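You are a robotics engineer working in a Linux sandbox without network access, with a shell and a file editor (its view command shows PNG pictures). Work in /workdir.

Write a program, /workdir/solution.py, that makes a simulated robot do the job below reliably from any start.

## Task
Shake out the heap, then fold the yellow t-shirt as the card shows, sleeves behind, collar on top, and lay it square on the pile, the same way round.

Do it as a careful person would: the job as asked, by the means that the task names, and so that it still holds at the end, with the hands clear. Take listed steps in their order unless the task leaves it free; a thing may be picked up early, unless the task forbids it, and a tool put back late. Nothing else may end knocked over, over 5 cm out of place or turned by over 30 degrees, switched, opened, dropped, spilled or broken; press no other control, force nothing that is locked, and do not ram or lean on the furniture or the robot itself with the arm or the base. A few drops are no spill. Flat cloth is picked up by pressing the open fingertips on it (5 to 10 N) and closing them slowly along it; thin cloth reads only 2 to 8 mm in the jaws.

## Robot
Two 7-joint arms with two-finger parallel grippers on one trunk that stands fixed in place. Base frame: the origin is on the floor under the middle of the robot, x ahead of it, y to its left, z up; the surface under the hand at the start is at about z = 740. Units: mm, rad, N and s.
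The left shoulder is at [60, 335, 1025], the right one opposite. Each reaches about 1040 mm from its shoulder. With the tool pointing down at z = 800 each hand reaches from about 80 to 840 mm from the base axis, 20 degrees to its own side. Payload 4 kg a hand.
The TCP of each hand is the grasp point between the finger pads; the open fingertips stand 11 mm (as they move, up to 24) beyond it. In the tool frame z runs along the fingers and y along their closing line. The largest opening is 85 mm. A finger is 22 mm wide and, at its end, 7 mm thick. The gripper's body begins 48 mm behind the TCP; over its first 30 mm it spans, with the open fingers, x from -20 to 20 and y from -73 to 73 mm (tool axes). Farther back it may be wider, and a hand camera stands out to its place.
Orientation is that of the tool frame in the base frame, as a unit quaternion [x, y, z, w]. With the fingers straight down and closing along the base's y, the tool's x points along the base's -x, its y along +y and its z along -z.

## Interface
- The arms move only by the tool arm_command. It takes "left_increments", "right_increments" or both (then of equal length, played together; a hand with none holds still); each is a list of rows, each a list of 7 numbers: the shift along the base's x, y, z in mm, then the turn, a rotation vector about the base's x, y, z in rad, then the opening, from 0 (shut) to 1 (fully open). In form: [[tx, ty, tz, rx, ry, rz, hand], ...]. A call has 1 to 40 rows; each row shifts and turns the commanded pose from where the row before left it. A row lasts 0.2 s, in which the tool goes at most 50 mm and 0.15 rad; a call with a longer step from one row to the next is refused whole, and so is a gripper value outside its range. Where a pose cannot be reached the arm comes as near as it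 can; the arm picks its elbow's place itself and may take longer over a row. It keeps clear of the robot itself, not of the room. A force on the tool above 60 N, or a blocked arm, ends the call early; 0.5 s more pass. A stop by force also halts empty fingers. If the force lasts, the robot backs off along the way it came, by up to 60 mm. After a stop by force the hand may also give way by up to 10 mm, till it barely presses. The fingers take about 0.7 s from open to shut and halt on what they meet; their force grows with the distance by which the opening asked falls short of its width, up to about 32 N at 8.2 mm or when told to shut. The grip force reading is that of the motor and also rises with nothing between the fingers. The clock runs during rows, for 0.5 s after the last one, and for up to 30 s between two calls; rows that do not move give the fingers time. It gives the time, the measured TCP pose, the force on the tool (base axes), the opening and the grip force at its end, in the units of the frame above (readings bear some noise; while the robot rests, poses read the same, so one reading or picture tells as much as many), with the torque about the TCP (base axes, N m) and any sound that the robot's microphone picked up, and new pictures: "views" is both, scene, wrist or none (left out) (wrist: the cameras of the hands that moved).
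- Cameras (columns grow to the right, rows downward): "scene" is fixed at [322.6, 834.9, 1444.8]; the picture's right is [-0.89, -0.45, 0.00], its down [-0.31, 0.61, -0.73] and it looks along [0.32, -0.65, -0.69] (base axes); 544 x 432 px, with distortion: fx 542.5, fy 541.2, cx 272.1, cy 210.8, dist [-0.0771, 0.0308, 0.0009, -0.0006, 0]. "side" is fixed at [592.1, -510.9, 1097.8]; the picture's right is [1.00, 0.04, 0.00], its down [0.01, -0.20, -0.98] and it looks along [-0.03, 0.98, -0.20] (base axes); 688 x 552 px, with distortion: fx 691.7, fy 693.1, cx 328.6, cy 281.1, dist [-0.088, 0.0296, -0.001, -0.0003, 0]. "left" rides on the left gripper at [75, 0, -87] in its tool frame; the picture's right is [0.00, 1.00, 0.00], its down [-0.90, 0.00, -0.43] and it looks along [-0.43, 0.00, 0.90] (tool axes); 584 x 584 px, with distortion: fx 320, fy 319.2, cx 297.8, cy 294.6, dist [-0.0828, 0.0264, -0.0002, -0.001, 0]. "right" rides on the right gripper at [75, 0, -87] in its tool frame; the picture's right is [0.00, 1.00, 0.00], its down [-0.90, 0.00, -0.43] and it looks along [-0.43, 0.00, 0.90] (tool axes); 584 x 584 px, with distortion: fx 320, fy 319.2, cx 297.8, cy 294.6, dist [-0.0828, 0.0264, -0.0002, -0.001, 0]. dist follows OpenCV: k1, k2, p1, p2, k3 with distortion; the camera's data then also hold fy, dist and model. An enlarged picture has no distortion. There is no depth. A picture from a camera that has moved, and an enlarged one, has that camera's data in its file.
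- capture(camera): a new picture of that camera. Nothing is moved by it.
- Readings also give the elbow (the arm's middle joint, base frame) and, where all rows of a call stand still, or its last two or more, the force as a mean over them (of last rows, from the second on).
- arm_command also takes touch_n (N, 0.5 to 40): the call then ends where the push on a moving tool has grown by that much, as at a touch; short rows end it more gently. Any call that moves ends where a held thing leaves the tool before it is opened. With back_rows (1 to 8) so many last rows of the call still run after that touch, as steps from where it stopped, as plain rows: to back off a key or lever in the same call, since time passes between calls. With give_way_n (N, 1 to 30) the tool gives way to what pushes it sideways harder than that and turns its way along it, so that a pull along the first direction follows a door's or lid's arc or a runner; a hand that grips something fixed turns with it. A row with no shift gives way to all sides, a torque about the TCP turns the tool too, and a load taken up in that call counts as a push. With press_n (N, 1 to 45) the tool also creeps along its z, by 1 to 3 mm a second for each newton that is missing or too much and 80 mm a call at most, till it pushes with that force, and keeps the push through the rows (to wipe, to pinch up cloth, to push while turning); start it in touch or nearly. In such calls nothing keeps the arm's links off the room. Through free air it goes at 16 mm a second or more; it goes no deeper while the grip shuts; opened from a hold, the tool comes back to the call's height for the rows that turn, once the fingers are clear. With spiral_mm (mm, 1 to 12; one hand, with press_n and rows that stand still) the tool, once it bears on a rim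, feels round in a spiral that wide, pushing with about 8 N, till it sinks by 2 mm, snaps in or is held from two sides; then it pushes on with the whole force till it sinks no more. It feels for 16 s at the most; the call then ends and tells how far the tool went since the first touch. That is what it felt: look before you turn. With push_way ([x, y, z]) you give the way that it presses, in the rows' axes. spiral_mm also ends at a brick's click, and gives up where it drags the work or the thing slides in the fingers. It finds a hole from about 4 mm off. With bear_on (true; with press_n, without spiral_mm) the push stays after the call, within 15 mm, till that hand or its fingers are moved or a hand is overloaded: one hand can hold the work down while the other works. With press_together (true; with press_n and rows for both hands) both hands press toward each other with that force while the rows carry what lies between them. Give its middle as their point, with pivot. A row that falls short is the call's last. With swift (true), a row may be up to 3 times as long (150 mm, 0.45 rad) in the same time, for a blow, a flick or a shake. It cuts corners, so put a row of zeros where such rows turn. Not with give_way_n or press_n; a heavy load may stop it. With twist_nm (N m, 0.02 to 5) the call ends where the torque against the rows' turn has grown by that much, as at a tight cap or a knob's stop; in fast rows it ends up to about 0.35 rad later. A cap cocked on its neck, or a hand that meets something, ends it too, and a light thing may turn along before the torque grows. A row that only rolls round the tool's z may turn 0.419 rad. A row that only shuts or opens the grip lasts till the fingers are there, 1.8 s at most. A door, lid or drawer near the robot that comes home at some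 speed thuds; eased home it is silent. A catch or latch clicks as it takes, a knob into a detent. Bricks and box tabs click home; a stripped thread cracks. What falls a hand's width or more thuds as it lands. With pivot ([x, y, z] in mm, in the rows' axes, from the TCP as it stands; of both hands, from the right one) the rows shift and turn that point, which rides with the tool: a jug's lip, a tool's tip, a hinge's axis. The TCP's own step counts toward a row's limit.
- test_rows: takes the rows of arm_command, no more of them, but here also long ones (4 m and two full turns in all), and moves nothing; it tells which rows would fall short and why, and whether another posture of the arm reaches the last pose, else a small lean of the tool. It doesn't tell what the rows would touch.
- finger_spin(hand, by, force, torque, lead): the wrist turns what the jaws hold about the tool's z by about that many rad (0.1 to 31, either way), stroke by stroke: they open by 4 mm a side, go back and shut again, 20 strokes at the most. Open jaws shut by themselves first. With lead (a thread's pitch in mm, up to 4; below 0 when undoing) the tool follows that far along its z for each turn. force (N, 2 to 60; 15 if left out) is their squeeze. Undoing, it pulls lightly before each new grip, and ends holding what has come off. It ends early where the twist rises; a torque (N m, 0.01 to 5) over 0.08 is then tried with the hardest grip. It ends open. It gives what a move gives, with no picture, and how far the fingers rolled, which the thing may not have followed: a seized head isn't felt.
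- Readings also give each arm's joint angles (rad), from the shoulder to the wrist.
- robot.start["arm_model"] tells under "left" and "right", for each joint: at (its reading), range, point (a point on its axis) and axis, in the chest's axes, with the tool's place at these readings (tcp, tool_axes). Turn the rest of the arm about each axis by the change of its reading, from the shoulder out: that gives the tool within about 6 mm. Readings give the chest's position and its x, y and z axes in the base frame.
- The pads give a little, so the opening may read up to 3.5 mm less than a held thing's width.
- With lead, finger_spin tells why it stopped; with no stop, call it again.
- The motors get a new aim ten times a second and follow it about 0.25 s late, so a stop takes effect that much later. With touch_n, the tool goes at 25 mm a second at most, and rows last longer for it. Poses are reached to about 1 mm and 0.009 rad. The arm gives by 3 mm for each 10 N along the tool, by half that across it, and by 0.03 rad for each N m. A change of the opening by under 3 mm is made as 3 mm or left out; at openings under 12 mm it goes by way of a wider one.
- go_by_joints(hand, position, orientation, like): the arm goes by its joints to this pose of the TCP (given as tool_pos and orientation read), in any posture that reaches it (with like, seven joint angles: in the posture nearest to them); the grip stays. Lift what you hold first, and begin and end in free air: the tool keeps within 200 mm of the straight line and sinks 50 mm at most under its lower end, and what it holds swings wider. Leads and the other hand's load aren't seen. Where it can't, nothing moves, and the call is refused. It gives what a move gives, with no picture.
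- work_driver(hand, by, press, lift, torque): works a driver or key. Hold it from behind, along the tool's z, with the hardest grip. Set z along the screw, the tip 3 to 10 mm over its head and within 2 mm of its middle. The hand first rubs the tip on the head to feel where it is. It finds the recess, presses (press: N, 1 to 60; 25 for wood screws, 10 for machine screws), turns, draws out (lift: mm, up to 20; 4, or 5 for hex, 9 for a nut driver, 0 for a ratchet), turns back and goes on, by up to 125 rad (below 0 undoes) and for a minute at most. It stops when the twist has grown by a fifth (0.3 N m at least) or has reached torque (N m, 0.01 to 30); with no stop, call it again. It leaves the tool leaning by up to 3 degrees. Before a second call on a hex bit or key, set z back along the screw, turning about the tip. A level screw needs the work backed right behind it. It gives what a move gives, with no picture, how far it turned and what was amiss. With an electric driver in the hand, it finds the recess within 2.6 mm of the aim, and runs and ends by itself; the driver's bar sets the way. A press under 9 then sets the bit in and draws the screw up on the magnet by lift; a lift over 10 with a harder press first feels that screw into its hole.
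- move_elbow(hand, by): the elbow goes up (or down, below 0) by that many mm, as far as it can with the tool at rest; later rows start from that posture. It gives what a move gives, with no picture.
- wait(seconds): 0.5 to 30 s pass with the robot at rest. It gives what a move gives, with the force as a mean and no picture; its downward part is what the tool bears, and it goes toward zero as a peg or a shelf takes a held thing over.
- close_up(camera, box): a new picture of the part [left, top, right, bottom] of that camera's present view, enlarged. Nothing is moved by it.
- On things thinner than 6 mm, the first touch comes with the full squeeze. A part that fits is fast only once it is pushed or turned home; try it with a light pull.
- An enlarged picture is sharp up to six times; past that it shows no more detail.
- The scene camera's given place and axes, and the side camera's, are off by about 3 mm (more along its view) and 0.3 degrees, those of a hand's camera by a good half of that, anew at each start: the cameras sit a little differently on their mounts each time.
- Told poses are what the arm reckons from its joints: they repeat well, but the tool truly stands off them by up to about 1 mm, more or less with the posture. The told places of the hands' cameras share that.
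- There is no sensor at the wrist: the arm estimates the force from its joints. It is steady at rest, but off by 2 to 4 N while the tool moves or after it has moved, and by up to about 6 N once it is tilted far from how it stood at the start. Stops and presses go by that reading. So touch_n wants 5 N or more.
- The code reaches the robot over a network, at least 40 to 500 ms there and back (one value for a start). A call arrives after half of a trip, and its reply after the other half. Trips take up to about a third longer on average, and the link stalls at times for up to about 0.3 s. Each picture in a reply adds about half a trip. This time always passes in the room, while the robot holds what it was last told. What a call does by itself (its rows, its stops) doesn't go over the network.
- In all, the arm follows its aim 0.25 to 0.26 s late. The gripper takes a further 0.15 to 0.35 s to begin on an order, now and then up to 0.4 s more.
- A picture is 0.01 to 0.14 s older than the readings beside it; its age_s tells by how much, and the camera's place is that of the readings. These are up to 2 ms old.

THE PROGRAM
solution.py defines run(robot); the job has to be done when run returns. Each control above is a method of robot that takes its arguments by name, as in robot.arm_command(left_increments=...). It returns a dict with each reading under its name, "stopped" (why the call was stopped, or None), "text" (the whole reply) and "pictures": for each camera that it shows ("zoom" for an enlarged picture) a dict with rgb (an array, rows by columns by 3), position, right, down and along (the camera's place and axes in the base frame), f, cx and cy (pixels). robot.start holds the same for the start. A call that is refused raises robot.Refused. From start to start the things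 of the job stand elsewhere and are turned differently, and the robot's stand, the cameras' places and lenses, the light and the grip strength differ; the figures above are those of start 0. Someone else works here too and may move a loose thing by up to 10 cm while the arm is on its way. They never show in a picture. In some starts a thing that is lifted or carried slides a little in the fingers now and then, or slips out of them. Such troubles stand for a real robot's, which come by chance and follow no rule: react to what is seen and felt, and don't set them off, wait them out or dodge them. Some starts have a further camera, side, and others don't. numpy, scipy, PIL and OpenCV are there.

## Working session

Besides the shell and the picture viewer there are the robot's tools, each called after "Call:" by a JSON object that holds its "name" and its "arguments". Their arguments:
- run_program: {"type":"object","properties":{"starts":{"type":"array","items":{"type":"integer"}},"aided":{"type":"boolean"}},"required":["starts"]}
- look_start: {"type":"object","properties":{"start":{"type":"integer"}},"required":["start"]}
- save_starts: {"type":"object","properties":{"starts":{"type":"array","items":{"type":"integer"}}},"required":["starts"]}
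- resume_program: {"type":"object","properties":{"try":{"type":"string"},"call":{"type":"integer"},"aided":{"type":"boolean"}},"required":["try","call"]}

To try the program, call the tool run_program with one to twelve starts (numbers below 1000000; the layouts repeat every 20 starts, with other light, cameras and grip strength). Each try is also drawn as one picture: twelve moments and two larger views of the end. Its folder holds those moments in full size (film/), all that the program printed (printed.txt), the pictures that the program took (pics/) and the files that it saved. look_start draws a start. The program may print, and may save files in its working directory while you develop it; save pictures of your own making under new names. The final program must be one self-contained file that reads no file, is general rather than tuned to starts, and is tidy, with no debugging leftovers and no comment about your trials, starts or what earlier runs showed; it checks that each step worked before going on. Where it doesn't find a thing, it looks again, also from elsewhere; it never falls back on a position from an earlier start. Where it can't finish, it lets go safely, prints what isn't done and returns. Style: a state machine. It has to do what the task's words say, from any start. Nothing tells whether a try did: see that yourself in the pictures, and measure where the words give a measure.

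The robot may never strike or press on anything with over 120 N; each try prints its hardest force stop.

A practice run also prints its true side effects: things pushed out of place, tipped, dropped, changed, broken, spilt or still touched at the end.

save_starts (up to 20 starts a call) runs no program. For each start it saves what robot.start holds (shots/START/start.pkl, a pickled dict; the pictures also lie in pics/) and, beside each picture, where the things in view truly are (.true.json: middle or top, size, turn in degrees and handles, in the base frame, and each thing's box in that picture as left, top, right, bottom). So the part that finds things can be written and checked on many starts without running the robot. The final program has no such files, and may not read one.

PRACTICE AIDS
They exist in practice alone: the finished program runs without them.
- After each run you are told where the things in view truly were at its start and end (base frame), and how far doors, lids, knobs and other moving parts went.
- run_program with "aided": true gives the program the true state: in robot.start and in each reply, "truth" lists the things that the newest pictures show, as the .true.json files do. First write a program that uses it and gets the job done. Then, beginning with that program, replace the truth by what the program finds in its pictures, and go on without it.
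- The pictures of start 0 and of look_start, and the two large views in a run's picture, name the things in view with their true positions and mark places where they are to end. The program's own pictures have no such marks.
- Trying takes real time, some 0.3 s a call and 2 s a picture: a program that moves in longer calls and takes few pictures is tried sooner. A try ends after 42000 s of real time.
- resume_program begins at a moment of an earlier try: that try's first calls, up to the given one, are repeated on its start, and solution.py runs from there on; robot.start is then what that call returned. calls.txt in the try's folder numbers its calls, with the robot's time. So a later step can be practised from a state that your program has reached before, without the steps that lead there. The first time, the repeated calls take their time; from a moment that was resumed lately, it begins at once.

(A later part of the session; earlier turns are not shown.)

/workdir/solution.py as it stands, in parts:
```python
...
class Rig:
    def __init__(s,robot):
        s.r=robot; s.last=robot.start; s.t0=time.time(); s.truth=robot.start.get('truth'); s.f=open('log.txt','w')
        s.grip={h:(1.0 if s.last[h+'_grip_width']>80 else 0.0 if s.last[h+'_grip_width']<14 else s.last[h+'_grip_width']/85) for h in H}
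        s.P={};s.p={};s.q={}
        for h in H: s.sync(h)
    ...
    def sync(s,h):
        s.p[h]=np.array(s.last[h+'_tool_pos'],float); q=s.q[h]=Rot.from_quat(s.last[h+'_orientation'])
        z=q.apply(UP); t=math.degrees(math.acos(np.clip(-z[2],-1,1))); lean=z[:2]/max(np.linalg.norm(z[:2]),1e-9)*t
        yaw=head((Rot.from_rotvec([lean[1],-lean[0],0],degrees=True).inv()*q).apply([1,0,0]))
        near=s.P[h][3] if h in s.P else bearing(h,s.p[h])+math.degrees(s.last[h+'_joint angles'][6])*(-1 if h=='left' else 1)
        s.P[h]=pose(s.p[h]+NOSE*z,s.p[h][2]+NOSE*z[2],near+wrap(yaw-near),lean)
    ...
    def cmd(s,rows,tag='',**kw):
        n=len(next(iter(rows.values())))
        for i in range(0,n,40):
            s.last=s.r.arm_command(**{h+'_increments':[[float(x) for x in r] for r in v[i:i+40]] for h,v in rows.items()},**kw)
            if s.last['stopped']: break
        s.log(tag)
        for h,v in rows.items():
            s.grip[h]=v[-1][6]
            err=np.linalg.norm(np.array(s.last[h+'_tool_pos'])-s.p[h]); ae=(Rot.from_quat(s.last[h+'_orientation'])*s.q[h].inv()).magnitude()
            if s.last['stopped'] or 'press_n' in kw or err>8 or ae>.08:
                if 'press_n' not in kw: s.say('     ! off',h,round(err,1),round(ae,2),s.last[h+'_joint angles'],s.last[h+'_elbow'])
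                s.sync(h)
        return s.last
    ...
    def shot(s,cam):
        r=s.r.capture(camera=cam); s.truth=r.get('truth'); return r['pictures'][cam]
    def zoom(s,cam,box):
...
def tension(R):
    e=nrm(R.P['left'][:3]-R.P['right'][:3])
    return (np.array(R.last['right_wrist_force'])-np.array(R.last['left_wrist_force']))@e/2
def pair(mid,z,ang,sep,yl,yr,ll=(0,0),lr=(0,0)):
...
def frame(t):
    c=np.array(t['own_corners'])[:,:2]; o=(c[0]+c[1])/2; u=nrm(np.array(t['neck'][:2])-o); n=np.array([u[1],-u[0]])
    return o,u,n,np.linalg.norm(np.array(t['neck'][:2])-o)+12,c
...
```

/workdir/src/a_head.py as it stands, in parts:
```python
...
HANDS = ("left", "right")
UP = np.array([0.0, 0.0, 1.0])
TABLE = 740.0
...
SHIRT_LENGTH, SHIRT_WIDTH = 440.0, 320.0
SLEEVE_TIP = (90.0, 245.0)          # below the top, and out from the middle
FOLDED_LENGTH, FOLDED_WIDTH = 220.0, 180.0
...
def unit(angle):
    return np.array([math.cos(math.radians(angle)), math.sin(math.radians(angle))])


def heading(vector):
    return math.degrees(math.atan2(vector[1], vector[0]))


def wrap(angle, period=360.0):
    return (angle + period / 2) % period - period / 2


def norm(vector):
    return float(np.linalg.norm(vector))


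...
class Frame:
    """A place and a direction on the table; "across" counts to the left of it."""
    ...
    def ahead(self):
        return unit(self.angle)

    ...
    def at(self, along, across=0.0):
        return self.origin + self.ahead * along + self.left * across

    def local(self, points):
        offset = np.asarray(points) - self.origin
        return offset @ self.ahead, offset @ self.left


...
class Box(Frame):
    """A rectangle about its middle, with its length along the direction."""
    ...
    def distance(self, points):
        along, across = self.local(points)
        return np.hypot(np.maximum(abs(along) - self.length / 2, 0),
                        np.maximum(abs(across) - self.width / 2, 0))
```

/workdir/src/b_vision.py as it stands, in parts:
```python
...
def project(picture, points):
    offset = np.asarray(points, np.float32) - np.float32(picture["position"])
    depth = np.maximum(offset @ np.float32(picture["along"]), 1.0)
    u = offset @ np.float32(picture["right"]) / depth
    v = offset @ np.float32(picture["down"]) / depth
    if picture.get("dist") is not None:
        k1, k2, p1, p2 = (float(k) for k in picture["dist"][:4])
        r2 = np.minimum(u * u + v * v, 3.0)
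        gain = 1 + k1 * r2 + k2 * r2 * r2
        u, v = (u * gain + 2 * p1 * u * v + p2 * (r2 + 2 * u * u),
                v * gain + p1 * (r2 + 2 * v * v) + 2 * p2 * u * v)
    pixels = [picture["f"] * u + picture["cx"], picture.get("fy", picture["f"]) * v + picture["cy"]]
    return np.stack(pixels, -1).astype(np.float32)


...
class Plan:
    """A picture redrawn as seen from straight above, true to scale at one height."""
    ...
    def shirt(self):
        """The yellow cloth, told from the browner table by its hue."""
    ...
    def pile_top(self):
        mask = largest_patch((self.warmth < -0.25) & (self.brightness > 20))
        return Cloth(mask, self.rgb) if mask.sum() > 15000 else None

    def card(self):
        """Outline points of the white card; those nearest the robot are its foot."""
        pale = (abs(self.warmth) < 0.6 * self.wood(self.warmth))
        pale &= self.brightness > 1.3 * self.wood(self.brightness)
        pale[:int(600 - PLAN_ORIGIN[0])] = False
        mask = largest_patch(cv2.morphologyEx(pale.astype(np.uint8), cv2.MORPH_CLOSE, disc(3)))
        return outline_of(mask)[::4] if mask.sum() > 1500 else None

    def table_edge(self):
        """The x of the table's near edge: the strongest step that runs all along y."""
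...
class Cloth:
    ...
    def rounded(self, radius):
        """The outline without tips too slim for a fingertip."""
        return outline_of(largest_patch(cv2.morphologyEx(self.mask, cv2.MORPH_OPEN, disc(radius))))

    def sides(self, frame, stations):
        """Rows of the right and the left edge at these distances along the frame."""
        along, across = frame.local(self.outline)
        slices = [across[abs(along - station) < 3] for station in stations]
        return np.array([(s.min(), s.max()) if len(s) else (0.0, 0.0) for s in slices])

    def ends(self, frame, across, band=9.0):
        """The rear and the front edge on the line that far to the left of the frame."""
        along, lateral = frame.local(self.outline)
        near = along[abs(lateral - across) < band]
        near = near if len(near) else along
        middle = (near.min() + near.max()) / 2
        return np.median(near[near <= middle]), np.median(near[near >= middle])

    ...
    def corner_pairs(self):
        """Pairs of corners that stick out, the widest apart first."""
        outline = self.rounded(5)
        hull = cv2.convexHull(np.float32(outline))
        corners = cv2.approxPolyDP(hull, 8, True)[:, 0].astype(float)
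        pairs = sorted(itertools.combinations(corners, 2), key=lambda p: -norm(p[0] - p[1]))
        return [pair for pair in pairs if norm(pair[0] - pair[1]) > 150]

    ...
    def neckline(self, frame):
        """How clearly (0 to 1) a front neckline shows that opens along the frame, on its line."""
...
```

```bash
cd /workdir && cat > src/c_arms.py <<'E'
# -------------------------------------------------------------------- arms
# A pose is [x, y, z, yaw, lean x, lean y] of the shut fingertips. The hand's camera stands
# on the side of the yaw, the jaws close across it, and the fingers point toward the lean.

SHOULDERS = {"left": np.array([60.0, 335.0, 1025.0]), "right": np.array([60.0, -335.0, 1025.0])}
UPPER_ARM, FOREARM, WRIST_TO_TIP = 420.8, 314.4, 331.5
TCP_TO_TIP = 22.0
FULL_OPENING = 85.0


class Trouble(Exception):
    """A step didn't go as meant; the hands may still hold cloth."""


def pose(point, z, yaw, lean=(0.0, 0.0)):
    return np.array([point[0], point[1], z, yaw, lean[0], lean[1]], float)


def shifted(target, sideways=(0.0, 0.0), up=0.0):
    return target + pose(sideways, up, 0.0)


def tilt_of(lean):
    return Rotation.from_rotvec([lean[1], -lean[0], 0.0], degrees=True)


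def rotation_of(target):
    return tilt_of(target[4:]) * Rotation.from_euler("ZX", [target[3], 180], degrees=True)


def bearing(hand, point):
    return heading(point[:2] - SHOULDERS[hand][:2])


def reachable(hand, target):
    tilt = math.radians(norm(target[4:]))
    fingers = np.append(unit(heading(target[4:])) * math.sin(tilt), -math.cos(tilt))
    arm = target[:3] - WRIST_TO_TIP * fingers - SHOULDERS[hand]
    length = norm(arm)
    if not 270 < length < 717:
        return False
    line = arm / length
    upward = UP - line * line[2]
    along = (length ** 2 + UPPER_ARM ** 2 - FOREARM ** 2) / (2 * length)
    elbow = along * line + upward / norm(upward) * math.sqrt(max(UPPER_ARM ** 2 - along ** 2, 0))
    return (arm - elbow) @ fingers / FOREARM > math.cos(1.98)


def within_reach(hand, target):
    """The pose, leaning away from the shoulder as much more as the arm needs."""
    outward = unit(bearing(hand, target))
    for extra in range(80):
        candidate = target + pose((0, 0), 0, 0, outward * extra)
        if reachable(hand, candidate):
            return candidate
    return target


def pinch_pose(hand, point, level, yaw, lean=0.0):
    """The reachable pose nearest to that yaw and lean with both fingertips equally low."""
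    options = itertools.product(range(-60, 61, 3), range(-30, 67, 2))
    for turn, tilt in sorted(options, key=lambda o: abs(o[0]) + 0.5 * abs(o[1] - lean)):
        candidate = pose(point, level, yaw + turn, unit(yaw + turn) * tilt)
        if abs(yaw + turn - bearing(hand, point)) < 165 and reachable(hand, shifted(candidate, up=8)):
            return candidate
    raise Trouble(f"the {hand} hand can't reach {np.round(point)}")


def finger_length(opening):
    """How far the fingertips stand beyond the TCP; they swing forward as they close."""
    return math.sqrt(57.1 ** 2 - (opening / 2 - 5.4) ** 2) - 32.4


@dataclass
class Way:
    """Poses that hands go to together, in steps of at most that length."""
    poses: dict
    step: float = 45.0
    opening: float = None


class Arms:
    PRESS = 7.0

    def __init__(self, robot):
        self.robot = robot
        self.reading = robot.start
        self.opening = {hand: min(robot.start[hand + "_grip_width"], FULL_OPENING) for hand in HANDS}
        self.pose = {}
        self.read_poses(HANDS)

    def read_poses(self, hands):
        for hand in hands:
            rotation = Rotation.from_quat(self.reading[hand + "_orientation"])
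            fingers = rotation.apply(UP)
            tip = np.array(self.reading[hand + "_tool_pos"]) + TCP_TO_TIP * fingers
            lean = unit(heading(fingers)) * math.degrees(math.acos(np.clip(-fingers[2], -1, 1)))
            yaw = heading((tilt_of(lean).inv() * rotation).apply([1, 0, 0]))
            if hand in self.pose:
                near = self.pose[hand][3]
            else:
                roll = math.degrees(self.reading[hand + "_joint angles"][6])
                near = bearing(hand, tip) + (-roll if hand == "left" else roll)
            self.pose[hand] = pose(tip, tip[2], near + wrap(yaw - near), lean)

    def send(self, rows, **options):
        for first in range(0, len(next(iter(rows.values()))), 40):
            self.reading = self.robot.arm_command(
                **{hand + "_increments": rows[hand][first:first + 40] for hand in rows}, **options)
            if self.reading["stopped"]:
                self.read_poses(rows)
                raise Trouble(str(self.reading["stopped"]))

    def rows_to(self, hand, target, count):
        poses = np.linspace(self.pose[hand], target, count + 1)
        rotations = [rotation_of(p) for p in poses]
        places = [p[:3] - TCP_TO_TIP * r.apply(UP) for p, r in zip(poses, rotations)]
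        return np.array([[*(places[i + 1] - places[i]), *(rotations[i + 1] * rotations[i].inv()).as_rotvec()]
                         for i in range(count)])

    def move(self, *ways, swift=False):
        rows = {hand: [] for hand in HANDS if any(hand in way.poses for way in ways)}
        limits = np.array([49.5, 0.147]) * (3 if swift else 1)
        for way in ways:
            targets = {hand: way.poses.get(hand, self.pose[hand]) for hand in rows}
            farthest = max(norm(targets[hand][:3] - self.pose[hand][:3]) for hand in rows)
            count = max(math.ceil(farthest / way.step), 1)
            while True:
                parts = {hand: self.rows_to(hand, targets[hand], count) for hand in rows}
                sizes = np.linalg.norm(np.vstack(list(parts.values())).reshape(-1, 2, 3), axis=2)
                excess = (sizes / limits).max()
                if excess <= 1:
                    break
                count = max(count + 1, int(count * excess))
            for hand in rows:
                if way.opening is not None and hand in way.poses:
                    self.opening[hand] = way.opening
                rows[hand] += [[*map(float, row), self.opening[hand] / FULL_OPENING] for row in parts[hand]]
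                self.pose[hand] = np.array(targets[hand], float)
        self.send(rows, **({"swift": True} if swift else {}))

    def offset(self, hands, sideways=(0.0, 0.0), up=0.0):
        return {hand: within_reach(hand, shifted(self.pose[hand], sideways, up)) for hand in hands}

    def holds(self, hand):
        return self.opening[hand] == 0 and self.reading[hand + "_grip_width"] > 1.0

    def check_hold(self, hands):
        for hand in hands:
            if not self.holds(hand):
                raise Trouble(f"the {hand} hand holds no cloth")

    def tension(self):
        line = self.pose["left"][:3] - self.pose["right"][:3]
        pull = np.subtract(self.reading["right_wrist_force"], self.reading["left_wrist_force"])
        return float(pull @ line) / norm(line) / 2

    def pinch(self, targets, opening, clearance=100.0):
        """Press the open fingertips on the cloth and shut them; tells whether all hold some."""
        def above(height):
            poses = {}
            for hand, target in targets.items():
                tilt = math.radians(norm(target[4:]))
                lowest = (finger_length(opening) - TCP_TO_TIP) * math.cos(tilt) + 9 * math.sin(tilt)
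                poses[hand] = shifted(target, up=height + lowest)
            return poses

        high = {hand: within_reach(hand, target) for hand, target in above(clearance).items()}
        self.move(Way(high, opening=opening), Way(above(30)), Way(above(7), step=12))
        self.read_poses(targets)
        if max(norm(self.pose[hand][:2] - targets[hand][:2]) for hand in targets) > 15:
            raise Trouble("a hand didn't get to the cloth")
        still = [0.0] * 6
        rows = [still + [opening / FULL_OPENING]] * 5 + [still + [0.0]] * 2
        self.opening.update(dict.fromkeys(targets, 0.0))
        self.send(dict.fromkeys(targets, rows), press_n=self.PRESS, push_way=[0, 0, -1])
        self.read_poses(targets)
        return all(self.holds(hand) for hand in targets)

    def let_go(self, hands, opening, sweep=(0.0, 0.0), rise=0.0):
        """Open, brush the pinched edge flat with a low sweep, and lift clear."""
        self.move(Way(self.offset(hands), opening=opening),
                  Way(self.offset(hands, sweep, rise), step=12),
                  Way(self.offset(hands, sweep, rise + 25), step=25),
                  Way(self.offset(hands, sweep, rise + 100)))

    def picture(self, hand, points=None):
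        """A picture from that hand's camera, enlarged on those points if any are given."""
        self.reading = self.robot.capture(camera=hand)
        picture = self.reading["pictures"][hand]
        if points is not None:
            pixels = project(picture, points)
            side = picture["rgb"].shape[0] - 1
            size = min(np.ptp(pixels, axis=0).max(), side)
            corner = np.clip((pixels.min(0) + pixels.max(0) - size) / 2, 0, side - size)
            self.reading = self.robot.close_up(camera=hand, box=[int(v) for v in (*corner, *(corner + size))])
            picture = self.reading["pictures"]["zoom"]
        self.read_poses(HANDS)
        return picture


E
cat > src/d_job.py <<'E'
# --------------------------------------------------------------------- job

class State(enum.Enum):
    SURVEY = "find the pile, the card and the table's edge"
    ASSESS = "find the shirt"
    SHAKE = "shake out the heap"
    SPREAD = "lay the shirt flat, face down"
    FOLD_SIDES = "fold the sides and sleeves in"
    FOLD_HEM = "fold the hem up to the collar"
    TURN_OVER = "turn the shirt over onto the pile"
    INSPECT = "square the shirt on the pile"
    DONE = "done"


class GiveUp(Exception):
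    """The job can't be finished."""


def both(frame, along, z, spacing, yaws, leans=((0.0, 0.0), (0.0, 0.0))):
    """Poses of the two hands side by side across the frame, the left one on its left."""
    return {hand: within_reach(hand, pose(frame.at(along, side * spacing / 2), z, yaw, lean))
            for hand, side, yaw, lean in zip(HANDS, (1, -1), yaws, leans)}


def at_height(points, z):
    return np.column_stack([points, np.full(len(points), z)])


class Job:
    MAX_VISITS = {State.SHAKE: 4, State.SPREAD: 6, State.FOLD_SIDES: 3}
    RIGHT_REST = pose((400, -80), 1050, 45, unit(45) * 15)
    NECKLINE_SEEN = 0.4
    TIP_GRIP = (50.0, 20.0)         # opening, and how far in from the edge the pinch is set
    HEM_GRIP = (32.0, 10.0)
    SLEEVE_GRIP = (32.0, 10.0)
    STRIP_GRIP = (36.0, 13.0)
    PACKET_GRIP = (46.0, 14.0)
    CARD_MARGIN = 22.0
    SPREAD_FAST = True
    SPREAD_RELEASE = (9.0, 26.0)    # height, and sweep
    SLEEVE_TOWARD = 0.0
    SIDE_ARC, SIDE_SKEW, SIDE_OVER, SIDE_LEAN = 0.75, 16.0, 0.0, 35.0
    SIDE_RELEASE = (18.0, 28.0)
    SIDE_GIVE = 4.0
    HEM_SHORT = 18.0
    HEM_RELEASE = (22.0, 34.0)
    PILE_DIP = 20.0
    PILE_LEAN = 30.0

    def __init__(self, robot):
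        self.robot = robot
        self.arms = Arms(robot)
        self.visits = dict.fromkeys(State, 0)
        self.pile = self.pile_top = self.card = self.edge = None
        self.cloth = self.hem = self.top = self.packet = None
        self.face_up = False
        self.laid_top = None
        self.half_widths = None

    def run(self):
        steps = {State.SURVEY: self.survey, State.ASSESS: self.assess, State.SHAKE: self.shake,
                 State.SPREAD: self.spread, State.FOLD_SIDES: self.fold_sides,
                 State.FOLD_HEM: self.fold_hem, State.TURN_OVER: self.turn_over,
                 State.INSPECT: self.inspect}
        state = State.SURVEY
        try:
            while state is not State.DONE:
                self.visits[state] += 1
                if self.visits[state] > self.MAX_VISITS.get(state, 14):
                    raise GiveUp("it was tried too often")
                try:
                    state = steps[state]()
                except (Trouble, self.robot.Refused) as trouble:
                    print(f"Trouble in '{state.value}': {trouble}.")
                    self.put_down()
                    state = State.SURVEY if self.pile is None else State.ASSESS
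        except GiveUp as reason:
            self.put_down()
            print(f"Not done: {state.value}, and what follows it: {reason}.")

    # ---- looking

    def look(self, centre=(550.0, 390.0), height=1200.0, level=TABLE + 2):
        """The shirt, seen by the left hand's camera from above that point."""
        views = [(np.array(centre), height), (np.array([560.0, 600.0]), 1200.0),
                 (np.array([520.0, 150.0]), 1200.0)]
        cloth = None
        for point, z in views:
            over = within_reach("left", pose(point - [58, 0], z, 0, (8, 0)))
            self.arms.move(Way({"left": over, "right": self.RIGHT_REST}, opening=FULL_OPENING))
            cloth = Plan(self.arms.picture("left"), level).shirt()
            if cloth is not None:
                low, high = cloth.outline.min(0) - 40, cloth.outline.max(0) + 40
                corners = list(itertools.product(*zip(low, high)))
                cloth = Plan(self.arms.picture("left", at_height(corners, level)), level).shirt()
            if cloth is not None:
                self.cloth = cloth
                return cloth
        raise GiveUp("the shirt isn't to be seen on the table")

    def view_pile(self, point):
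        """An enlarged picture of the pile's place from above that point."""
        over = within_reach("right", pose(point - [58, 0], 1130, 0, (8, 0)))
        self.arms.move(Way({"right": over}, opening=FULL_OPENING))
        corners = [self.pile.at(along, across) for along in (-170, 170) for across in (-170, 170)]
        return self.arms.picture("right", at_height(corners, self.pile_top))

    def find_pile(self):
        """Place, direction and height of the top shirt, from two views a step apart."""
        self.pile_top = self.pile_top or TABLE + 50
        for point in ((400, -80), (560, -200), (620, 20)):
            over = within_reach("right", pose(point, 1120, 0, (10, 0)))
            self.arms.move(Way({"right": over}, opening=FULL_OPENING))
            top = Plan(self.arms.picture("right"), self.pile_top).pile_top()
            if top is None:
                continue
            self.pile = top.box(0)
            pictures = [self.view_pile(self.pile.origin + [0, step]) for step in (-130, 0)]
            tops = [Plan(picture, self.pile_top).pile_top() for picture in pictures]
            if None in tops:
                continue
            eyes = [np.asarray(picture["position"]) for picture in pictures]
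            rays = [(top.middle - eye[:2]) / (eye[2] - self.pile_top) for top, eye in zip(tops, eyes)]
            self.pile_top += (tops[0].middle[1] - tops[1].middle[1]) / (rays[0][1] - rays[1][1])
            top = Plan(pictures[1], self.pile_top).pile_top()
            boxes = [top.box(about) for about in (0, 90, 180, 270)]
            self.pile = max((box for box in boxes if box.length > box.width), key=top.neckline)
            return
        self.pile = None
        raise GiveUp("the pile isn't to be seen")

    def level_at(self, point):
        return self.pile_top if self.pile.distance(point) < 30 else TABLE

    def free_depth(self, low, high):
        """The x up to which the table is free between these values of y."""
        near = self.card[(self.card[:, 1] > low) & (self.card[:, 1] < high)]
        return near[:, 0].min(initial=850.0)

    def flat_place(self):
        """Where the hem is to lie: clear of card and pile, within reach, and the collar on the table."""
        board = Box(self.pile.origin, self.pile.angle, 255, 255)
        best = (math.inf, None)
        for angle, y in itertools.product(range(-20, 21, 2), range(320, 501, 10)):
            line = Frame(np.array([self.edge + 35.0, y]), angle)
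            line.origin[1] -= 220 * line.ahead[1]
            along, across = line.local(self.card)
            room = along[abs(across) < SHIRT_WIDTH / 2 + 15].min(initial=math.inf) - self.CARD_MARGIN
            hem = Frame(line.at(min(room, SHIRT_LENGTH)), angle)
            tips = np.array([hem.at(SLEEVE_TIP[0] - SHIRT_LENGTH, side * SLEEVE_TIP[1]) for side in (-1, 1)])
            right_side = [tips[0], hem.at(-280, -210), *(hem.at(-s, -SHIRT_WIDTH / 2) for s in (0, 80, 160))]
            reach = norm(hem.at(-15, -60) - SHOULDERS["right"][:2])
            cost = (max(self.edge + 15 - hem.at(-SHIRT_LENGTH)[0], 0)
                    + 1.5 * max(self.edge + 35 - tips[:, 0].min(), 0)
                    + 10 * max(28 - board.distance(right_side).min(), 0)
                    + 0.5 * max(reach - 920, 0) + 10 * max(reach - 980, 0)
                    + 0.8 * abs(angle) + 0.02 * y)
            if cost < best[0]:
                best = (cost, hem)
        return best[1]

    def find_top(self, hem):
        """The middle of the flat shirt's top edge, pointing down to the hem."""
        stations = np.arange(-230.0, -39.0, 10.0)
        slope, offset = np.polyfit(stations, self.cloth.sides(hem, stations).mean(1), 1)
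        axis = Frame(hem.at(0, offset), hem.angle + math.degrees(math.atan(slope)))
        along, across = axis.local(self.cloth.outline)
        points = [self.cloth.outline[np.argmin(np.where(abs(across - side * 55) < 35, along, 0))]
                  for side in (-1, 1)]
        neck = np.mean(points, 0)
        if neck[0] < self.edge + 2:
            length = SHIRT_LENGTH if self.laid_top is None else -axis.local(self.laid_top)[0]
            return Frame(axis.at(-max(length, -axis.local(neck)[0])), axis.angle)
        return Frame(neck, heading(axis.at(-60) - neck))

    def lies_flat(self, hem):
        """Whether the shirt lies fully open, its hem away from the robot."""
        if abs(wrap(hem.angle)) > 30:
            return False
        top = self.find_top(hem)
        length = top.local(hem.origin)[0]
        body = self.cloth.sides(top, np.arange(210.0, length - 30, 10.0))
        across = top.local(self.cloth.outline)[1]
        return (length > SHIRT_LENGTH - 50 and np.ptp(body, axis=1).min() > SHIRT_WIDTH - 30
                and min(across.max(), -across.min()) > SHIRT_WIDTH / 2 + 35)

    # ---- moving cloth

    def put_down(self):
        """Lay whatever is still held on the free part of the table, and lift the hands."""
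        arms = self.arms
        for _ in range(3):
            try:
                held = [hand for hand in HANDS if arms.holds(hand)]
                idle = [hand for hand in HANDS if hand not in held]
                if idle:
                    arms.move(Way(arms.offset(idle), opening=40),
                              Way({h: arms.offset([h], up=max(900 - arms.pose[h][2], 0))[h] for h in idle}))
                if held:
                    self.lay_loose(held)
                return
            except (Trouble, self.robot.Refused) as trouble:
                print(f"Trouble in putting the shirt down: {trouble}.")

    def lay_loose(self, held):
        arms = self.arms
        middle = np.mean([arms.pose[hand][:3] for hand in held], 0)
        if middle[2] > TABLE + 80 or self.pile.distance(middle[:2]) < 30:
            if len(held) == 1:
                aside = self.RIGHT_REST if held == ["left"] else pose((420, 700), 1100, 0)
                arms.move(Way({"right" if held == ["left"] else "left": aside}))
            arms.move(*(Way(arms.offset(held, place - middle[:2], z - middle[2]))
                        for place, z in ((middle[:2], 1150), (np.array([520, 230]), 1150),
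                                         (np.array([520, 470]), TABLE + 40))))
        arms.let_go(held, 50)

    def shake_between(self, poses):
        """Flick what hangs from both hands to and fro."""
        back = {hand: shifted(target, (-70, 0)) for hand, target in poses.items()}
        self.arms.move(*(Way(p, step=140) for p in (poses, back, back, poses, poses, back, back, poses, poses)),
                       swift=True)
        self.arms.check_hold(HANDS)

    def arc(self, goals, height, count):
        """Ways along an arch of that height from where the hands are."""
        ways = []
        for part in np.linspace(0, 1, count + 1)[1:]:
            share = 0.3 * (1 - math.cos(math.pi * part)) + 0.4 * part
            lift = height * math.sin(math.pi * part)
            start = self.arms.pose
            ways.append(Way({hand: within_reach(hand, shifted(start[hand] + (goal - start[hand]) * share, up=lift))
                             for hand, goal in goals.items()}))
        return ways

    def sideways_line(self, y):
        """A line along the table's free strip, with the left hand to go on its far side."""
        middle = min((self.edge + self.free_depth(170, 520)) / 2 - 12, 535)
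        return Frame(np.array([middle, y]), -90)

    # ---- states

    def survey(self):
        self.arms.move(Way({"left": pose((492, 400), 1200, 0, (8, 0)), "right": self.RIGHT_REST},
                           opening=FULL_OPENING))
        plan = Plan(self.arms.picture("left"), TABLE)
        self.edge = plan.table_edge()
        self.card = plan.card()
        if self.card is None:
            self.card = np.empty((0, 2))
        self.find_pile()
        if abs(wrap(self.pile.angle)) > 60:
            raise GiveUp("the pile points a way that the hands can't lay a shirt")
        return State.ASSESS

    def assess(self):
        cloth = self.look()
        hem = self.hem = cloth.hem()
        if hem is None:
            return State.SHAKE
        short = -hem.local(cloth.outline)[0].min() < SHIRT_LENGTH - 80 and self.laid_top is None
        if short:
            # A top that has flopped over and shows the front lies on the shirt's back.
            self.face_up = cloth.neckline(hem) < self.NECKLINE_SEEN
        else:
            self.face_up = cloth.neckline(Frame(hem.origin, hem.angle + 180)) > self.NECKLINE_SEEN
        if self.face_up or short or not self.lies_flat(hem):
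            return State.SPREAD
        self.top = self.find_top(hem)
        return State.FOLD_SIDES

    def shake(self):
        arms = self.arms
        self.laid_top = None
        pairs = self.cloth.corner_pairs()
        if not pairs:
            raise GiveUp("the heap shows no corners to take it by")
        corners = sorted(pairs[(self.visits[State.SHAKE] - 1) // 2 % len(pairs)], key=lambda p: -p[1])
        line = heading(corners[0] - corners[1])
        yaw = line if line < 150 else line - 180
        opening, inset = self.TIP_GRIP
        points = [corners[0] - unit(line) * inset, corners[1] + unit(line) * inset]
        targets = {hand: pinch_pose(hand, point, self.level_at(point), yaw)
                   for hand, point in zip(HANDS, points)}
        if not arms.pinch(targets, opening, clearance=135):
            raise Trouble("a corner of the heap wasn't caught")
        yaws = np.array([yaw + 90 - line, np.clip(targets["right"][3], -90, 100)])
        front = Frame(np.array([520.0, 380.0]), 0)
        spacing = min(norm(points[0] - points[1]) + 60, 400)
        arms.move(Way(arms.offset(HANDS, up=50), step=25), Way(both(front, 0, 1130, spacing, yaws)))
        slack = arms.tension()
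        while spacing < 410 and arms.tension() - slack < 2.0:
            spacing = min(spacing + 35, 410)
            arms.move(Way(both(front, 0, 1130, spacing, yaws)))
        if arms.tension() - slack >= 2.0:
            spacing -= 25
        self.shake_between(both(front, 0, 1130, spacing, yaws))
        line = self.sideways_line(500)
        leans = (unit(0) * 20, unit(75) * 36)
        turned = yaws - [85, 0]
        arms.move(Way(both(Frame(line.at(200), -45), 0, 1110, spacing, yaws - [45, 0], ((0, 0), leans[1]))),
                  Way(both(line, 305, 1060, spacing, turned, leans)),
                  Way(both(line, 175, 900, spacing - 20, turned, leans)),
                  Way(both(line, 0, TABLE + 40, min(spacing - 20, 310), turned, leans)))
        arms.let_go(HANDS, 60)
        return State.ASSESS

    def spread(self):
        arms, hem = self.arms, self.hem
        self.laid_top = None
        place = self.flat_place()
        opening, inset = self.HEM_GRIP
        right, left = self.cloth.sides(hem, [-25])[0]
        points = [hem.at(self.cloth.ends(hem, across)[1] - inset, across) for across in (left - 22, right + 22)]
        # Which hand takes which corner decides the face that comes to lie on top.
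        swap = self.face_up
        line = hem.angle + (-90 if swap else 90)
        direct = abs(wrap(line - 90)) < 110
        if not direct:
            swap, line = not swap, line + 180
        line = 90 + wrap(line - 90)
        points = points[::-1] if swap else points
        yaw = line if line < 135 else line - 180
        crossed = line > 135
        targets = {hand: pinch_pose(hand, point, TABLE, yaw, 12 if crossed else 0)
                   for hand, point in zip(HANDS, points)}
        if not arms.pinch(targets, opening):
            raise Trouble("a corner of the hem wasn't caught")
        spacing = norm(points[0] - points[1]) - 3
        yaws = np.full(2, yaw + 90 - line)
        start_yaws = np.array([targets[hand][3] for hand in HANDS])
        front = Frame(np.array([480.0, 370.0]), 0)
        halfway = Frame((np.mean(points, 0) + [520, 370]) / 2, 0.4 * (line - 90))
        arms.move(Way(arms.offset(HANDS, up=40), step=20),
                  Way(both(halfway, 0, 930, spacing, 0.4 * start_yaws + 0.6 * yaws, ((0, 0), unit(60) * 20))),
                  Way(both(front, 0, 1220, spacing, yaws)))
        self.shake_between(both(front, 0, 1220, spacing, yaws))
        if not direct:
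            line = self.sideways_line(230)
            arms.move(*(Way(both(line, along, z, spacing, yaws - 90))
                        for along, z in ((-200, 1210), (-260, 1120), (-230, 950), (0, TABLE + 25))))
            arms.let_go(HANDS, opening)
            return State.ASSESS
        held = inset + opening / 2
        height, sweep = self.SPREAD_RELEASE
        behind = Frame(place.at((self.edge - 55 - place.origin[0]) / place.ahead[0]), 0)
        yaws_there, leans = yaws + place.angle, (place.ahead * 20, (0, 0))
        end = Way(both(place, -held, TABLE + height + 8, spacing, yaws_there, leans), step=25)
        if self.SPREAD_FAST:
            arms.move(Way(both(behind, 0, 1200, spacing, yaws)), Way(both(behind, 0, 1050, spacing, yaws)),
                      Way(both(place, -held - 60, 800, spacing, yaws_there, leans), step=110), end, swift=True)
        else:
            arms.move(Way(both(behind, 0, 1200, spacing, yaws)), Way(both(behind, 0, 920, spacing, yaws)),
                      Way(both(Frame(behind.origin, place.angle), 120, 810, spacing, yaws_there)),
                      Way(both(place, -held - 40, 778, spacing, yaws_there, leans)), end)
        arms.check_hold(HANDS)
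        arms.let_go(HANDS, opening, place.ahead * (sweep if swap else 0))
        self.laid_top = place.at(-SHIRT_LENGTH + (8 if swap else 0))
        return State.ASSESS

    def fold_side(self, side, half_width):
        """Carry that side's sleeve across; the side follows it down to the hem."""
        arms, top = self.arms, self.top
        out = top.left * side
        opening, inset = self.SLEEVE_GRIP
        for _ in range(3):
            outline = self.cloth.rounded(10)
            outline = outline[(top.local(outline)[0] < 200) & (outline[:, 0] > self.edge + 25)]
            tip = outline[np.argmax(outline @ unit(heading(out) - side * self.SLEEVE_TOWARD))]
            point = tip - out * inset
            if arms.pinch({"left": pinch_pose("left", point, TABLE, top.angle)}, opening):
                break
            arms.let_go(["left"], opening)
            self.look()
        arms.check_hold(["left"])
        radius = side * top.local(point)[1] - half_width - self.SIDE_GIVE
        height, sweep = self.SIDE_RELEASE
        goal = pose(point - out * 2 * radius - top.ahead * self.SIDE_SKEW, TABLE + height, top.angle,
                    out * self.SIDE_LEAN)
        ways = self.arc({"left": shifted(goal, -out * self.SIDE_OVER, 8 if self.SIDE_OVER else 0)},
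                        radius * self.SIDE_ARC, 10)
        arms.move(*ways, Way({"left": goal}, step=15))
        arms.check_hold(["left"])
        arms.let_go(["left"], opening, -out * sweep)

    def fold_sides(self):
        stations = np.arange(220.0, 381.0, 20.0)
        left_edge = self.cloth.sides(self.top, stations)[:, 1]
        self.fold_side(-1, FOLDED_WIDTH / 2 + 2)
        moved = self.look().sides(self.top, stations)[:, 1] - left_edge
        slope, shift = np.polyfit(stations, moved, 1)
        turn = float(np.clip(math.degrees(math.atan(slope)), -4, 4))
        self.top = Frame(self.top.at(0, np.clip(shift, -25, 25)), self.top.angle + turn)
        right = -np.median(self.cloth.sides(self.top, np.arange(60.0, 221.0, 20.0))[:, 0])
        if abs(right - FOLDED_WIDTH / 2) > 35:
            raise Trouble("the right side didn't fold in")
        self.fold_side(1, np.clip(FOLDED_WIDTH + 4 - right, 82, 102))
        widths = np.ptp(self.look().sides(self.top, np.arange(60.0, 381.0, 20.0)), axis=1)
        if abs(widths - FOLDED_WIDTH).max() > 60:
            raise Trouble("the left side didn't fold in")
        return State.FOLD_HEM

    def fold_hem(self):
        arms, cloth = self.arms, self.cloth
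        stations = np.arange(60.0, 221.0, 20.0)
        slope, shift = np.polyfit(stations, cloth.sides(self.top, stations).mean(1), 1)
        top = self.top = Frame(self.top.at(0, shift), self.top.angle + math.degrees(math.atan(slope)))
        opening, inset = self.STRIP_GRIP
        length = cloth.ends(top, 0, 60)[1]
        right, left = cloth.sides(top, [length - 25])[0]
        points = [top.at(cloth.ends(top, across)[1] - inset, across) for across in (left - 28, right + 28)]
        targets = {"left": pinch_pose("left", points[0], TABLE + 3, top.angle + 90, -14),
                   "right": pinch_pose("right", points[1], TABLE + 3, top.angle + 90, 14)}
        if not arms.pinch(targets, opening):
            raise Trouble("the hem wasn't caught")
        height, sweep = self.HEM_RELEASE
        goals = both(top, self.HEM_SHORT + inset + opening, TABLE + height, norm(points[0] - points[1]) - 2,
                     [top.angle + 90] * 2, (top.left * -16, top.left * 18))
        arms.move(*self.arc(goals, 130, 12))
        arms.check_hold(HANDS)
        arms.let_go(HANDS, opening, top.ahead * -sweep)
        self.packet = self.look(top.at(FOLDED_LENGTH / 2), 1130, TABLE + 14).box(top.angle)
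        return State.TURN_OVER

    def turn_over(self):
        arms, cloth, packet = self.arms, self.cloth, self.packet
        self.find_pile()
        opening, inset = self.PACKET_GRIP
        right, left = cloth.sides(packet, [packet.length / 2 - 30])[0]
        points = [packet.at(cloth.ends(packet, across)[1] - inset, across) for across in (left - 28, right + 28)]
        targets = {"left": pinch_pose("left", points[0], TABLE + 8, packet.angle + 90, -14),
                   "right": pinch_pose("right", points[1], TABLE + 8, packet.angle + 90, 18)}
        arms.move(Way({"right": self.RIGHT_REST}))
        if not arms.pinch(targets, opening):
            raise Trouble("the folded shirt wasn't caught")
        grip = Frame(np.mean(points, 0), heading(points[0] - points[1]) - 90)
        spacing = norm(points[0] - points[1])
        held = inset + opening / 2
        hanging = FOLDED_LENGTH - held + 5
        pile, high = self.pile, self.pile_top + hanging + 35

        def over(frame, along, z, lean=0.0):
            leans = [frame.left * side * -17 + frame.ahead * lean for side in (1, -1)]
            return both(frame, along, z, spacing, [frame.angle + 90] * 2, leans)

        far = pile.length / 2 + 22
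        arms.move(Way(over(grip, -8, TABLE + 45), step=18), Way(over(grip, -50, TABLE + 140)),
                  Way(over(grip, -70, high)), Way(over(pile, far, high), step=35))
        arms.check_hold(HANDS)
        self.hovering()
        low = self.pile_top + hanging - self.PILE_DIP
        first, last = far - 40 - self.PILE_DIP, held - pile.length / 2
        ways = [Way(over(pile, far, low), step=20), Way(over(pile, first, low - 6), step=20)]
        for part in np.linspace(0, 1, 8)[1:]:
            ways.append(Way(over(pile, first + (last - first) * part,
                                 low - 6 + (self.pile_top + 20 - low + 6) * part, self.PILE_LEAN * part)))
        arms.move(*ways)
        arms.check_hold(HANDS)
        arms.let_go(HANDS, opening, pile.ahead * -18, 12)
        return State.INSPECT

    def hovering(self):
        pass

    def inspect(self):
        self.arms.move(Way({"left": pose((450, 420), 1050, 45)}, opening=FULL_OPENING))
        cloth = Plan(self.view_pile(self.pile.origin), self.pile_top + 16).shirt()
        if cloth is None:
            return State.ASSESS
        box = cloth.box(self.pile.angle)
        along, across = self.pile.local(box.origin)
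        print(f"The shirt lies on the pile, {box.width:.0f} by {box.length:.0f} mm, {along:.0f} mm along and "
              f"{across:.0f} mm across from its middle, turned by {wrap(box.angle - self.pile.angle):.0f} degrees;"
              f" neckline {cloth.neckline(self.pile):.2f}.")
        return State.DONE


def run(robot):
    Job(robot).run()
E
cat > dev/exp_base.py <<'E'


# ======== development layer (not part of the final program)
import time, pickle, sys, traceback
_T0=time.time(); _LOG=open('log.txt','w')
def say(*a): print(*a,file=_LOG,flush=True)
STARTS={0:454.9,1:352.3,2:295.1,3:332.7,4:303.8,5:436.0,6:484.3,7:458.9,8:453.7,9:348.3,10:394.9,11:500.0,12:388.0,13:420.6,14:479.6,15:442.7,16:511.4,17:375.8,18:482.7,19:363.0}
def which(robot): return min(STARTS,key=lambda k:abs(STARTS[k]-robot.start['left_tool_pos'][0]))
def _where():
    f=sys._getframe(2); names=[]
    while f:
        n=f.f_code.co_name
        if n not in('send','move','run','<genexpr>','<listcomp>','<module>','picture','run_exp') and 'self' in f.f_locals and type(f.f_locals['self']).__name__ in('Job','Arms','Exp') and n not in names: names.append(n)
        f=f.f_back
    return '.'.join(names[::-1])
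class Spy:
    def __init__(s,r): s.r=r; s.start=r.start; s.Refused=r.Refused; s.n=0; s.calls=0; s.last=r.start
    def __getattr__(s,n): return getattr(s.r,n)
    def arm_command(s,**kw):
        l=s.last=s.r.arm_command(**kw); s.calls+=1
        def tip(h):
            z=Rotation.from_quat(l[h+'_orientation']).apply(UP); return np.round(np.array(l[h+'_tool_pos'])+22*z).astype(int).tolist()
        say(f"[{_where()}] #{s.calls} t={l['time_s']:.0f} real={time.time()-_T0:.0f}",*[f"{h[0]}:{tip(h)} F{np.round(l[h+'_wrist_force']).astype(int).tolist()} w{l[h+'_grip_width']:.1f} g{l[h+'_grip_force']:.0f}" for h in HANDS if h+'_increments' in kw])
        for ln in l['text'].split('\n'):
            if ln and not ln.startswith(('time_s','left_','right_','chest','left joints','right joints')): say('     >',ln[:300])
        return l
    def keep(s,r,key,name):
        s.n+=1; s.calls+=1; s.last=r; nm=f'{s.n:02d}_{name}'
        with open(nm+'.pkl','wb') as f: pickle.dump({**r['pictures'][key],'truth':r.get('truth')},f)
        for t in r.get('truth') or []:
            if 'yellow' in t['name'] and key=='zoom': say('     truth',nm,{k:(np.round(v).astype(int).tolist() if isinstance(v,list) else v) for k,v in t.items() if k in('top_z','own_corners','neck','lies_open','corners')})
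        return r
    def capture(s,camera): return s.keep(s.r.capture(camera=camera),camera,_where().split('.')[0]+'_'+camera)
    def close_up(s,camera,box): return s.keep(s.r.close_up(camera=camera,box=box),'zoom',_where().split('.')[0]+'_'+camera+'zoom')
def rr(f): return None if f is None else (np.round(f.origin).astype(int).tolist(),round(float(f.angle),1))+((round(f.length),round(f.width)) if isinstance(f,Box) else ())
E
cat > dev/exp5.py <<'E'
VAR={ # layout: overrides
 2:dict(SIDE_SKEW=0,SIDE_OVER=0),
 12:dict(SIDE_SKEW=16,SPREAD_FAST=False,TIP_GRIP=(38,14),PILE_DIP=0,PACKET_GRIP=(36,10)),
 8:dict(SIDE_SKEW=32,TIP_GRIP=(38,14),SIDE_LEAN=0,SIDE_RELEASE=(10,34),HEM_RELEASE=(16,36),PILE_LEAN=10),
 14:dict(SIDE_SKEW=0,SIDE_OVER=40,HEM_GRIP=(26,7),STRIP_GRIP=(28,8),PACKET_GRIP=(60,20)),
 4:dict(SIDE_SKEW=16,SIDE_OVER=25,SPREAD_FAST=False,SIDE_ARC=.95),
 7:dict(SIDE_SKEW=8,SLEEVE_TOWARD=40,TIP_GRIP=(38,14),PILE_DIP=0,PILE_LEAN=45),
 16:dict(SIDE_SKEW=16,SLEEVE_TOWARD=40,SIDE_LEAN=15,SIDE_RELEASE=(12,32),HEM_RELEASE=(30,30),PRESS=5),
 5:dict(SIDE_SKEW=24,SIDE_ARC=.95,SPREAD_FAST=False,SPREAD_RELEASE=(30,20),TIP_GRIP=(38,14),PACKET_GRIP=(36,10),PRESS=5),
 9:dict(SIDE_SKEW=16,SIDE_OVER=25,SIDE_LEAN=55,SIDE_RELEASE=(24,30),HEM_GRIP=(26,7),SPREAD_RELEASE=(4,30),PILE_DIP=-10),
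 6:dict(SIDE_SKEW=16,SIDE_ARC=.55,SLEEVE_GRIP=(26,7),SPREAD_FAST=False,HEM_GRIP=(26,7),STRIP_GRIP=(28,8),TIP_GRIP=(38,14),PRESS=5),
 1:dict(SIDE_SKEW=16,SPREAD_RELEASE=(20,26),PILE_LEAN=45),
 19:dict(SIDE_SKEW=16,SIDE_OVER=25,TIP_GRIP=(38,14),SPREAD_RELEASE=(4,30),PRESS=9),
}
class Exp(Job):
    MAX_VISITS={State.SHAKE:2,State.SPREAD:2,State.FOLD_SIDES:1}
    def survey(self):
        s=Job.survey(self); say('     pile',rr(self.pile),round(self.pile_top,1),'edge',self.edge,'place',rr(self.flat_place())); return s
    def assess(self):
        s=Job.assess(self); say('     assess',s.name,'hem',rr(self.hem),'face_up',self.face_up,'top',rr(self.top),'laid',self.laid_top)
        if s is State.SPREAD and self.visits[State.SPREAD]>=2 and abs(wrap(self.hem.angle))<30: self.top=self.find_top(self.hem); s=State.FOLD_SIDES
        return s
    def fold_side(self,side,hw):
        say('     side',side,round(hw,1),'top',rr(self.top),self.cloth.sides(self.top,np.arange(40.,421,40)).round().astype(int).T.tolist()); Job.fold_side(self,side,hw)
    def stereo(self,centre):
        self.arms.move(Way({'left':self.arms.offset(['left'],(0,90))['left']}))
        lo,hi=self.cloth.outline.min(0)-40,self.cloth.outline.max(0)+40
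        self.arms.picture('left',at_height(list(itertools.product(*zip(lo,hi))),755))
    def fold_hem(self):
        say('     strip top',rr(self.top),self.cloth.sides(self.top,np.arange(40.,421,40)).round().astype(int).T.tolist())
        s=Job.fold_hem(self); say('     packet',rr(self.packet)); self.stereo(self.packet.origin); return s
    def hovering(self):
        say('     pile',rr(self.pile),round(self.pile_top,1))
        for c in('left','scene','side'):
            try: self.robot.capture(camera=c)
            except self.robot.Refused: pass
    def inspect(self):
        Job.inspect(self); self.view_pile(self.pile.origin+[0,-90])
        for c in('scene','side'):
            try: self.robot.capture(camera=c)
            except self.robot.Refused: pass
        return State.DONE
def run(robot):
    k=which(robot); v=VAR.get(k,{}); say(k,v); j=Exp(Spy(robot))
    for a,b in v.items(): setattr(j.arms if a=='PRESS' else j,a,b)
    try: j.run()
    except Exception: say(traceback.format_exc()); print('CRASH',traceback.format_exc()[-400:])
E
cat > dev/build.sh <<'E'
#!/bin/bash
cd /workdir; cat src/a_head.py src/b_vision.py src/c_arms.py src/d_job.py > ${OUT:-solution.py}
if [ -n "$1" ]; then cat dev/exp_base.py dev/$1.py >> ${OUT:-solution.py}; fi
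E
chmod +x dev/build.sh; dev/build.sh exp5; python3 -c "import ast;ast.parse(open('solution.py').read())"; grep -n "capture\|close_up" runs/004_start2/calls.txt | head -3; head -c 600 runs/004_start2/calls.txt
```

```text
2:2 5.2 s capture
3:3 5.5 s close_up
12:12 27.2 s capture
1 5.0 s arm_command
2 5.2 s capture
3 5.5 s close_up
4 10.4 s arm_command
5 17.3 s arm_command
6 20.4 s arm_command
7 21.2 s arm_command
8 22.2 s arm_command
9 23.1 s arm_command
10 23.9 s arm_command
11 27.0 s arm_command
12 27.2 s capture
13 33.2 s arm_command
14 36.6 s arm_command
15 39.9 s arm_command
16 40.1 s capture
17 40.3 s close_up
18 43.9 s arm_command
19 50.8 s arm_command
20 54.9 s arm_command
21 56.7 s arm_command
22 56.9 s capture
23 57.2 s capture
24 63.3 s arm_command
25 65.8 s arm_command
26 68.9 s arm_command
27 69.1 s capture
28 69.4 s close_up
29 73.2 s arm_command
30 76.3
```

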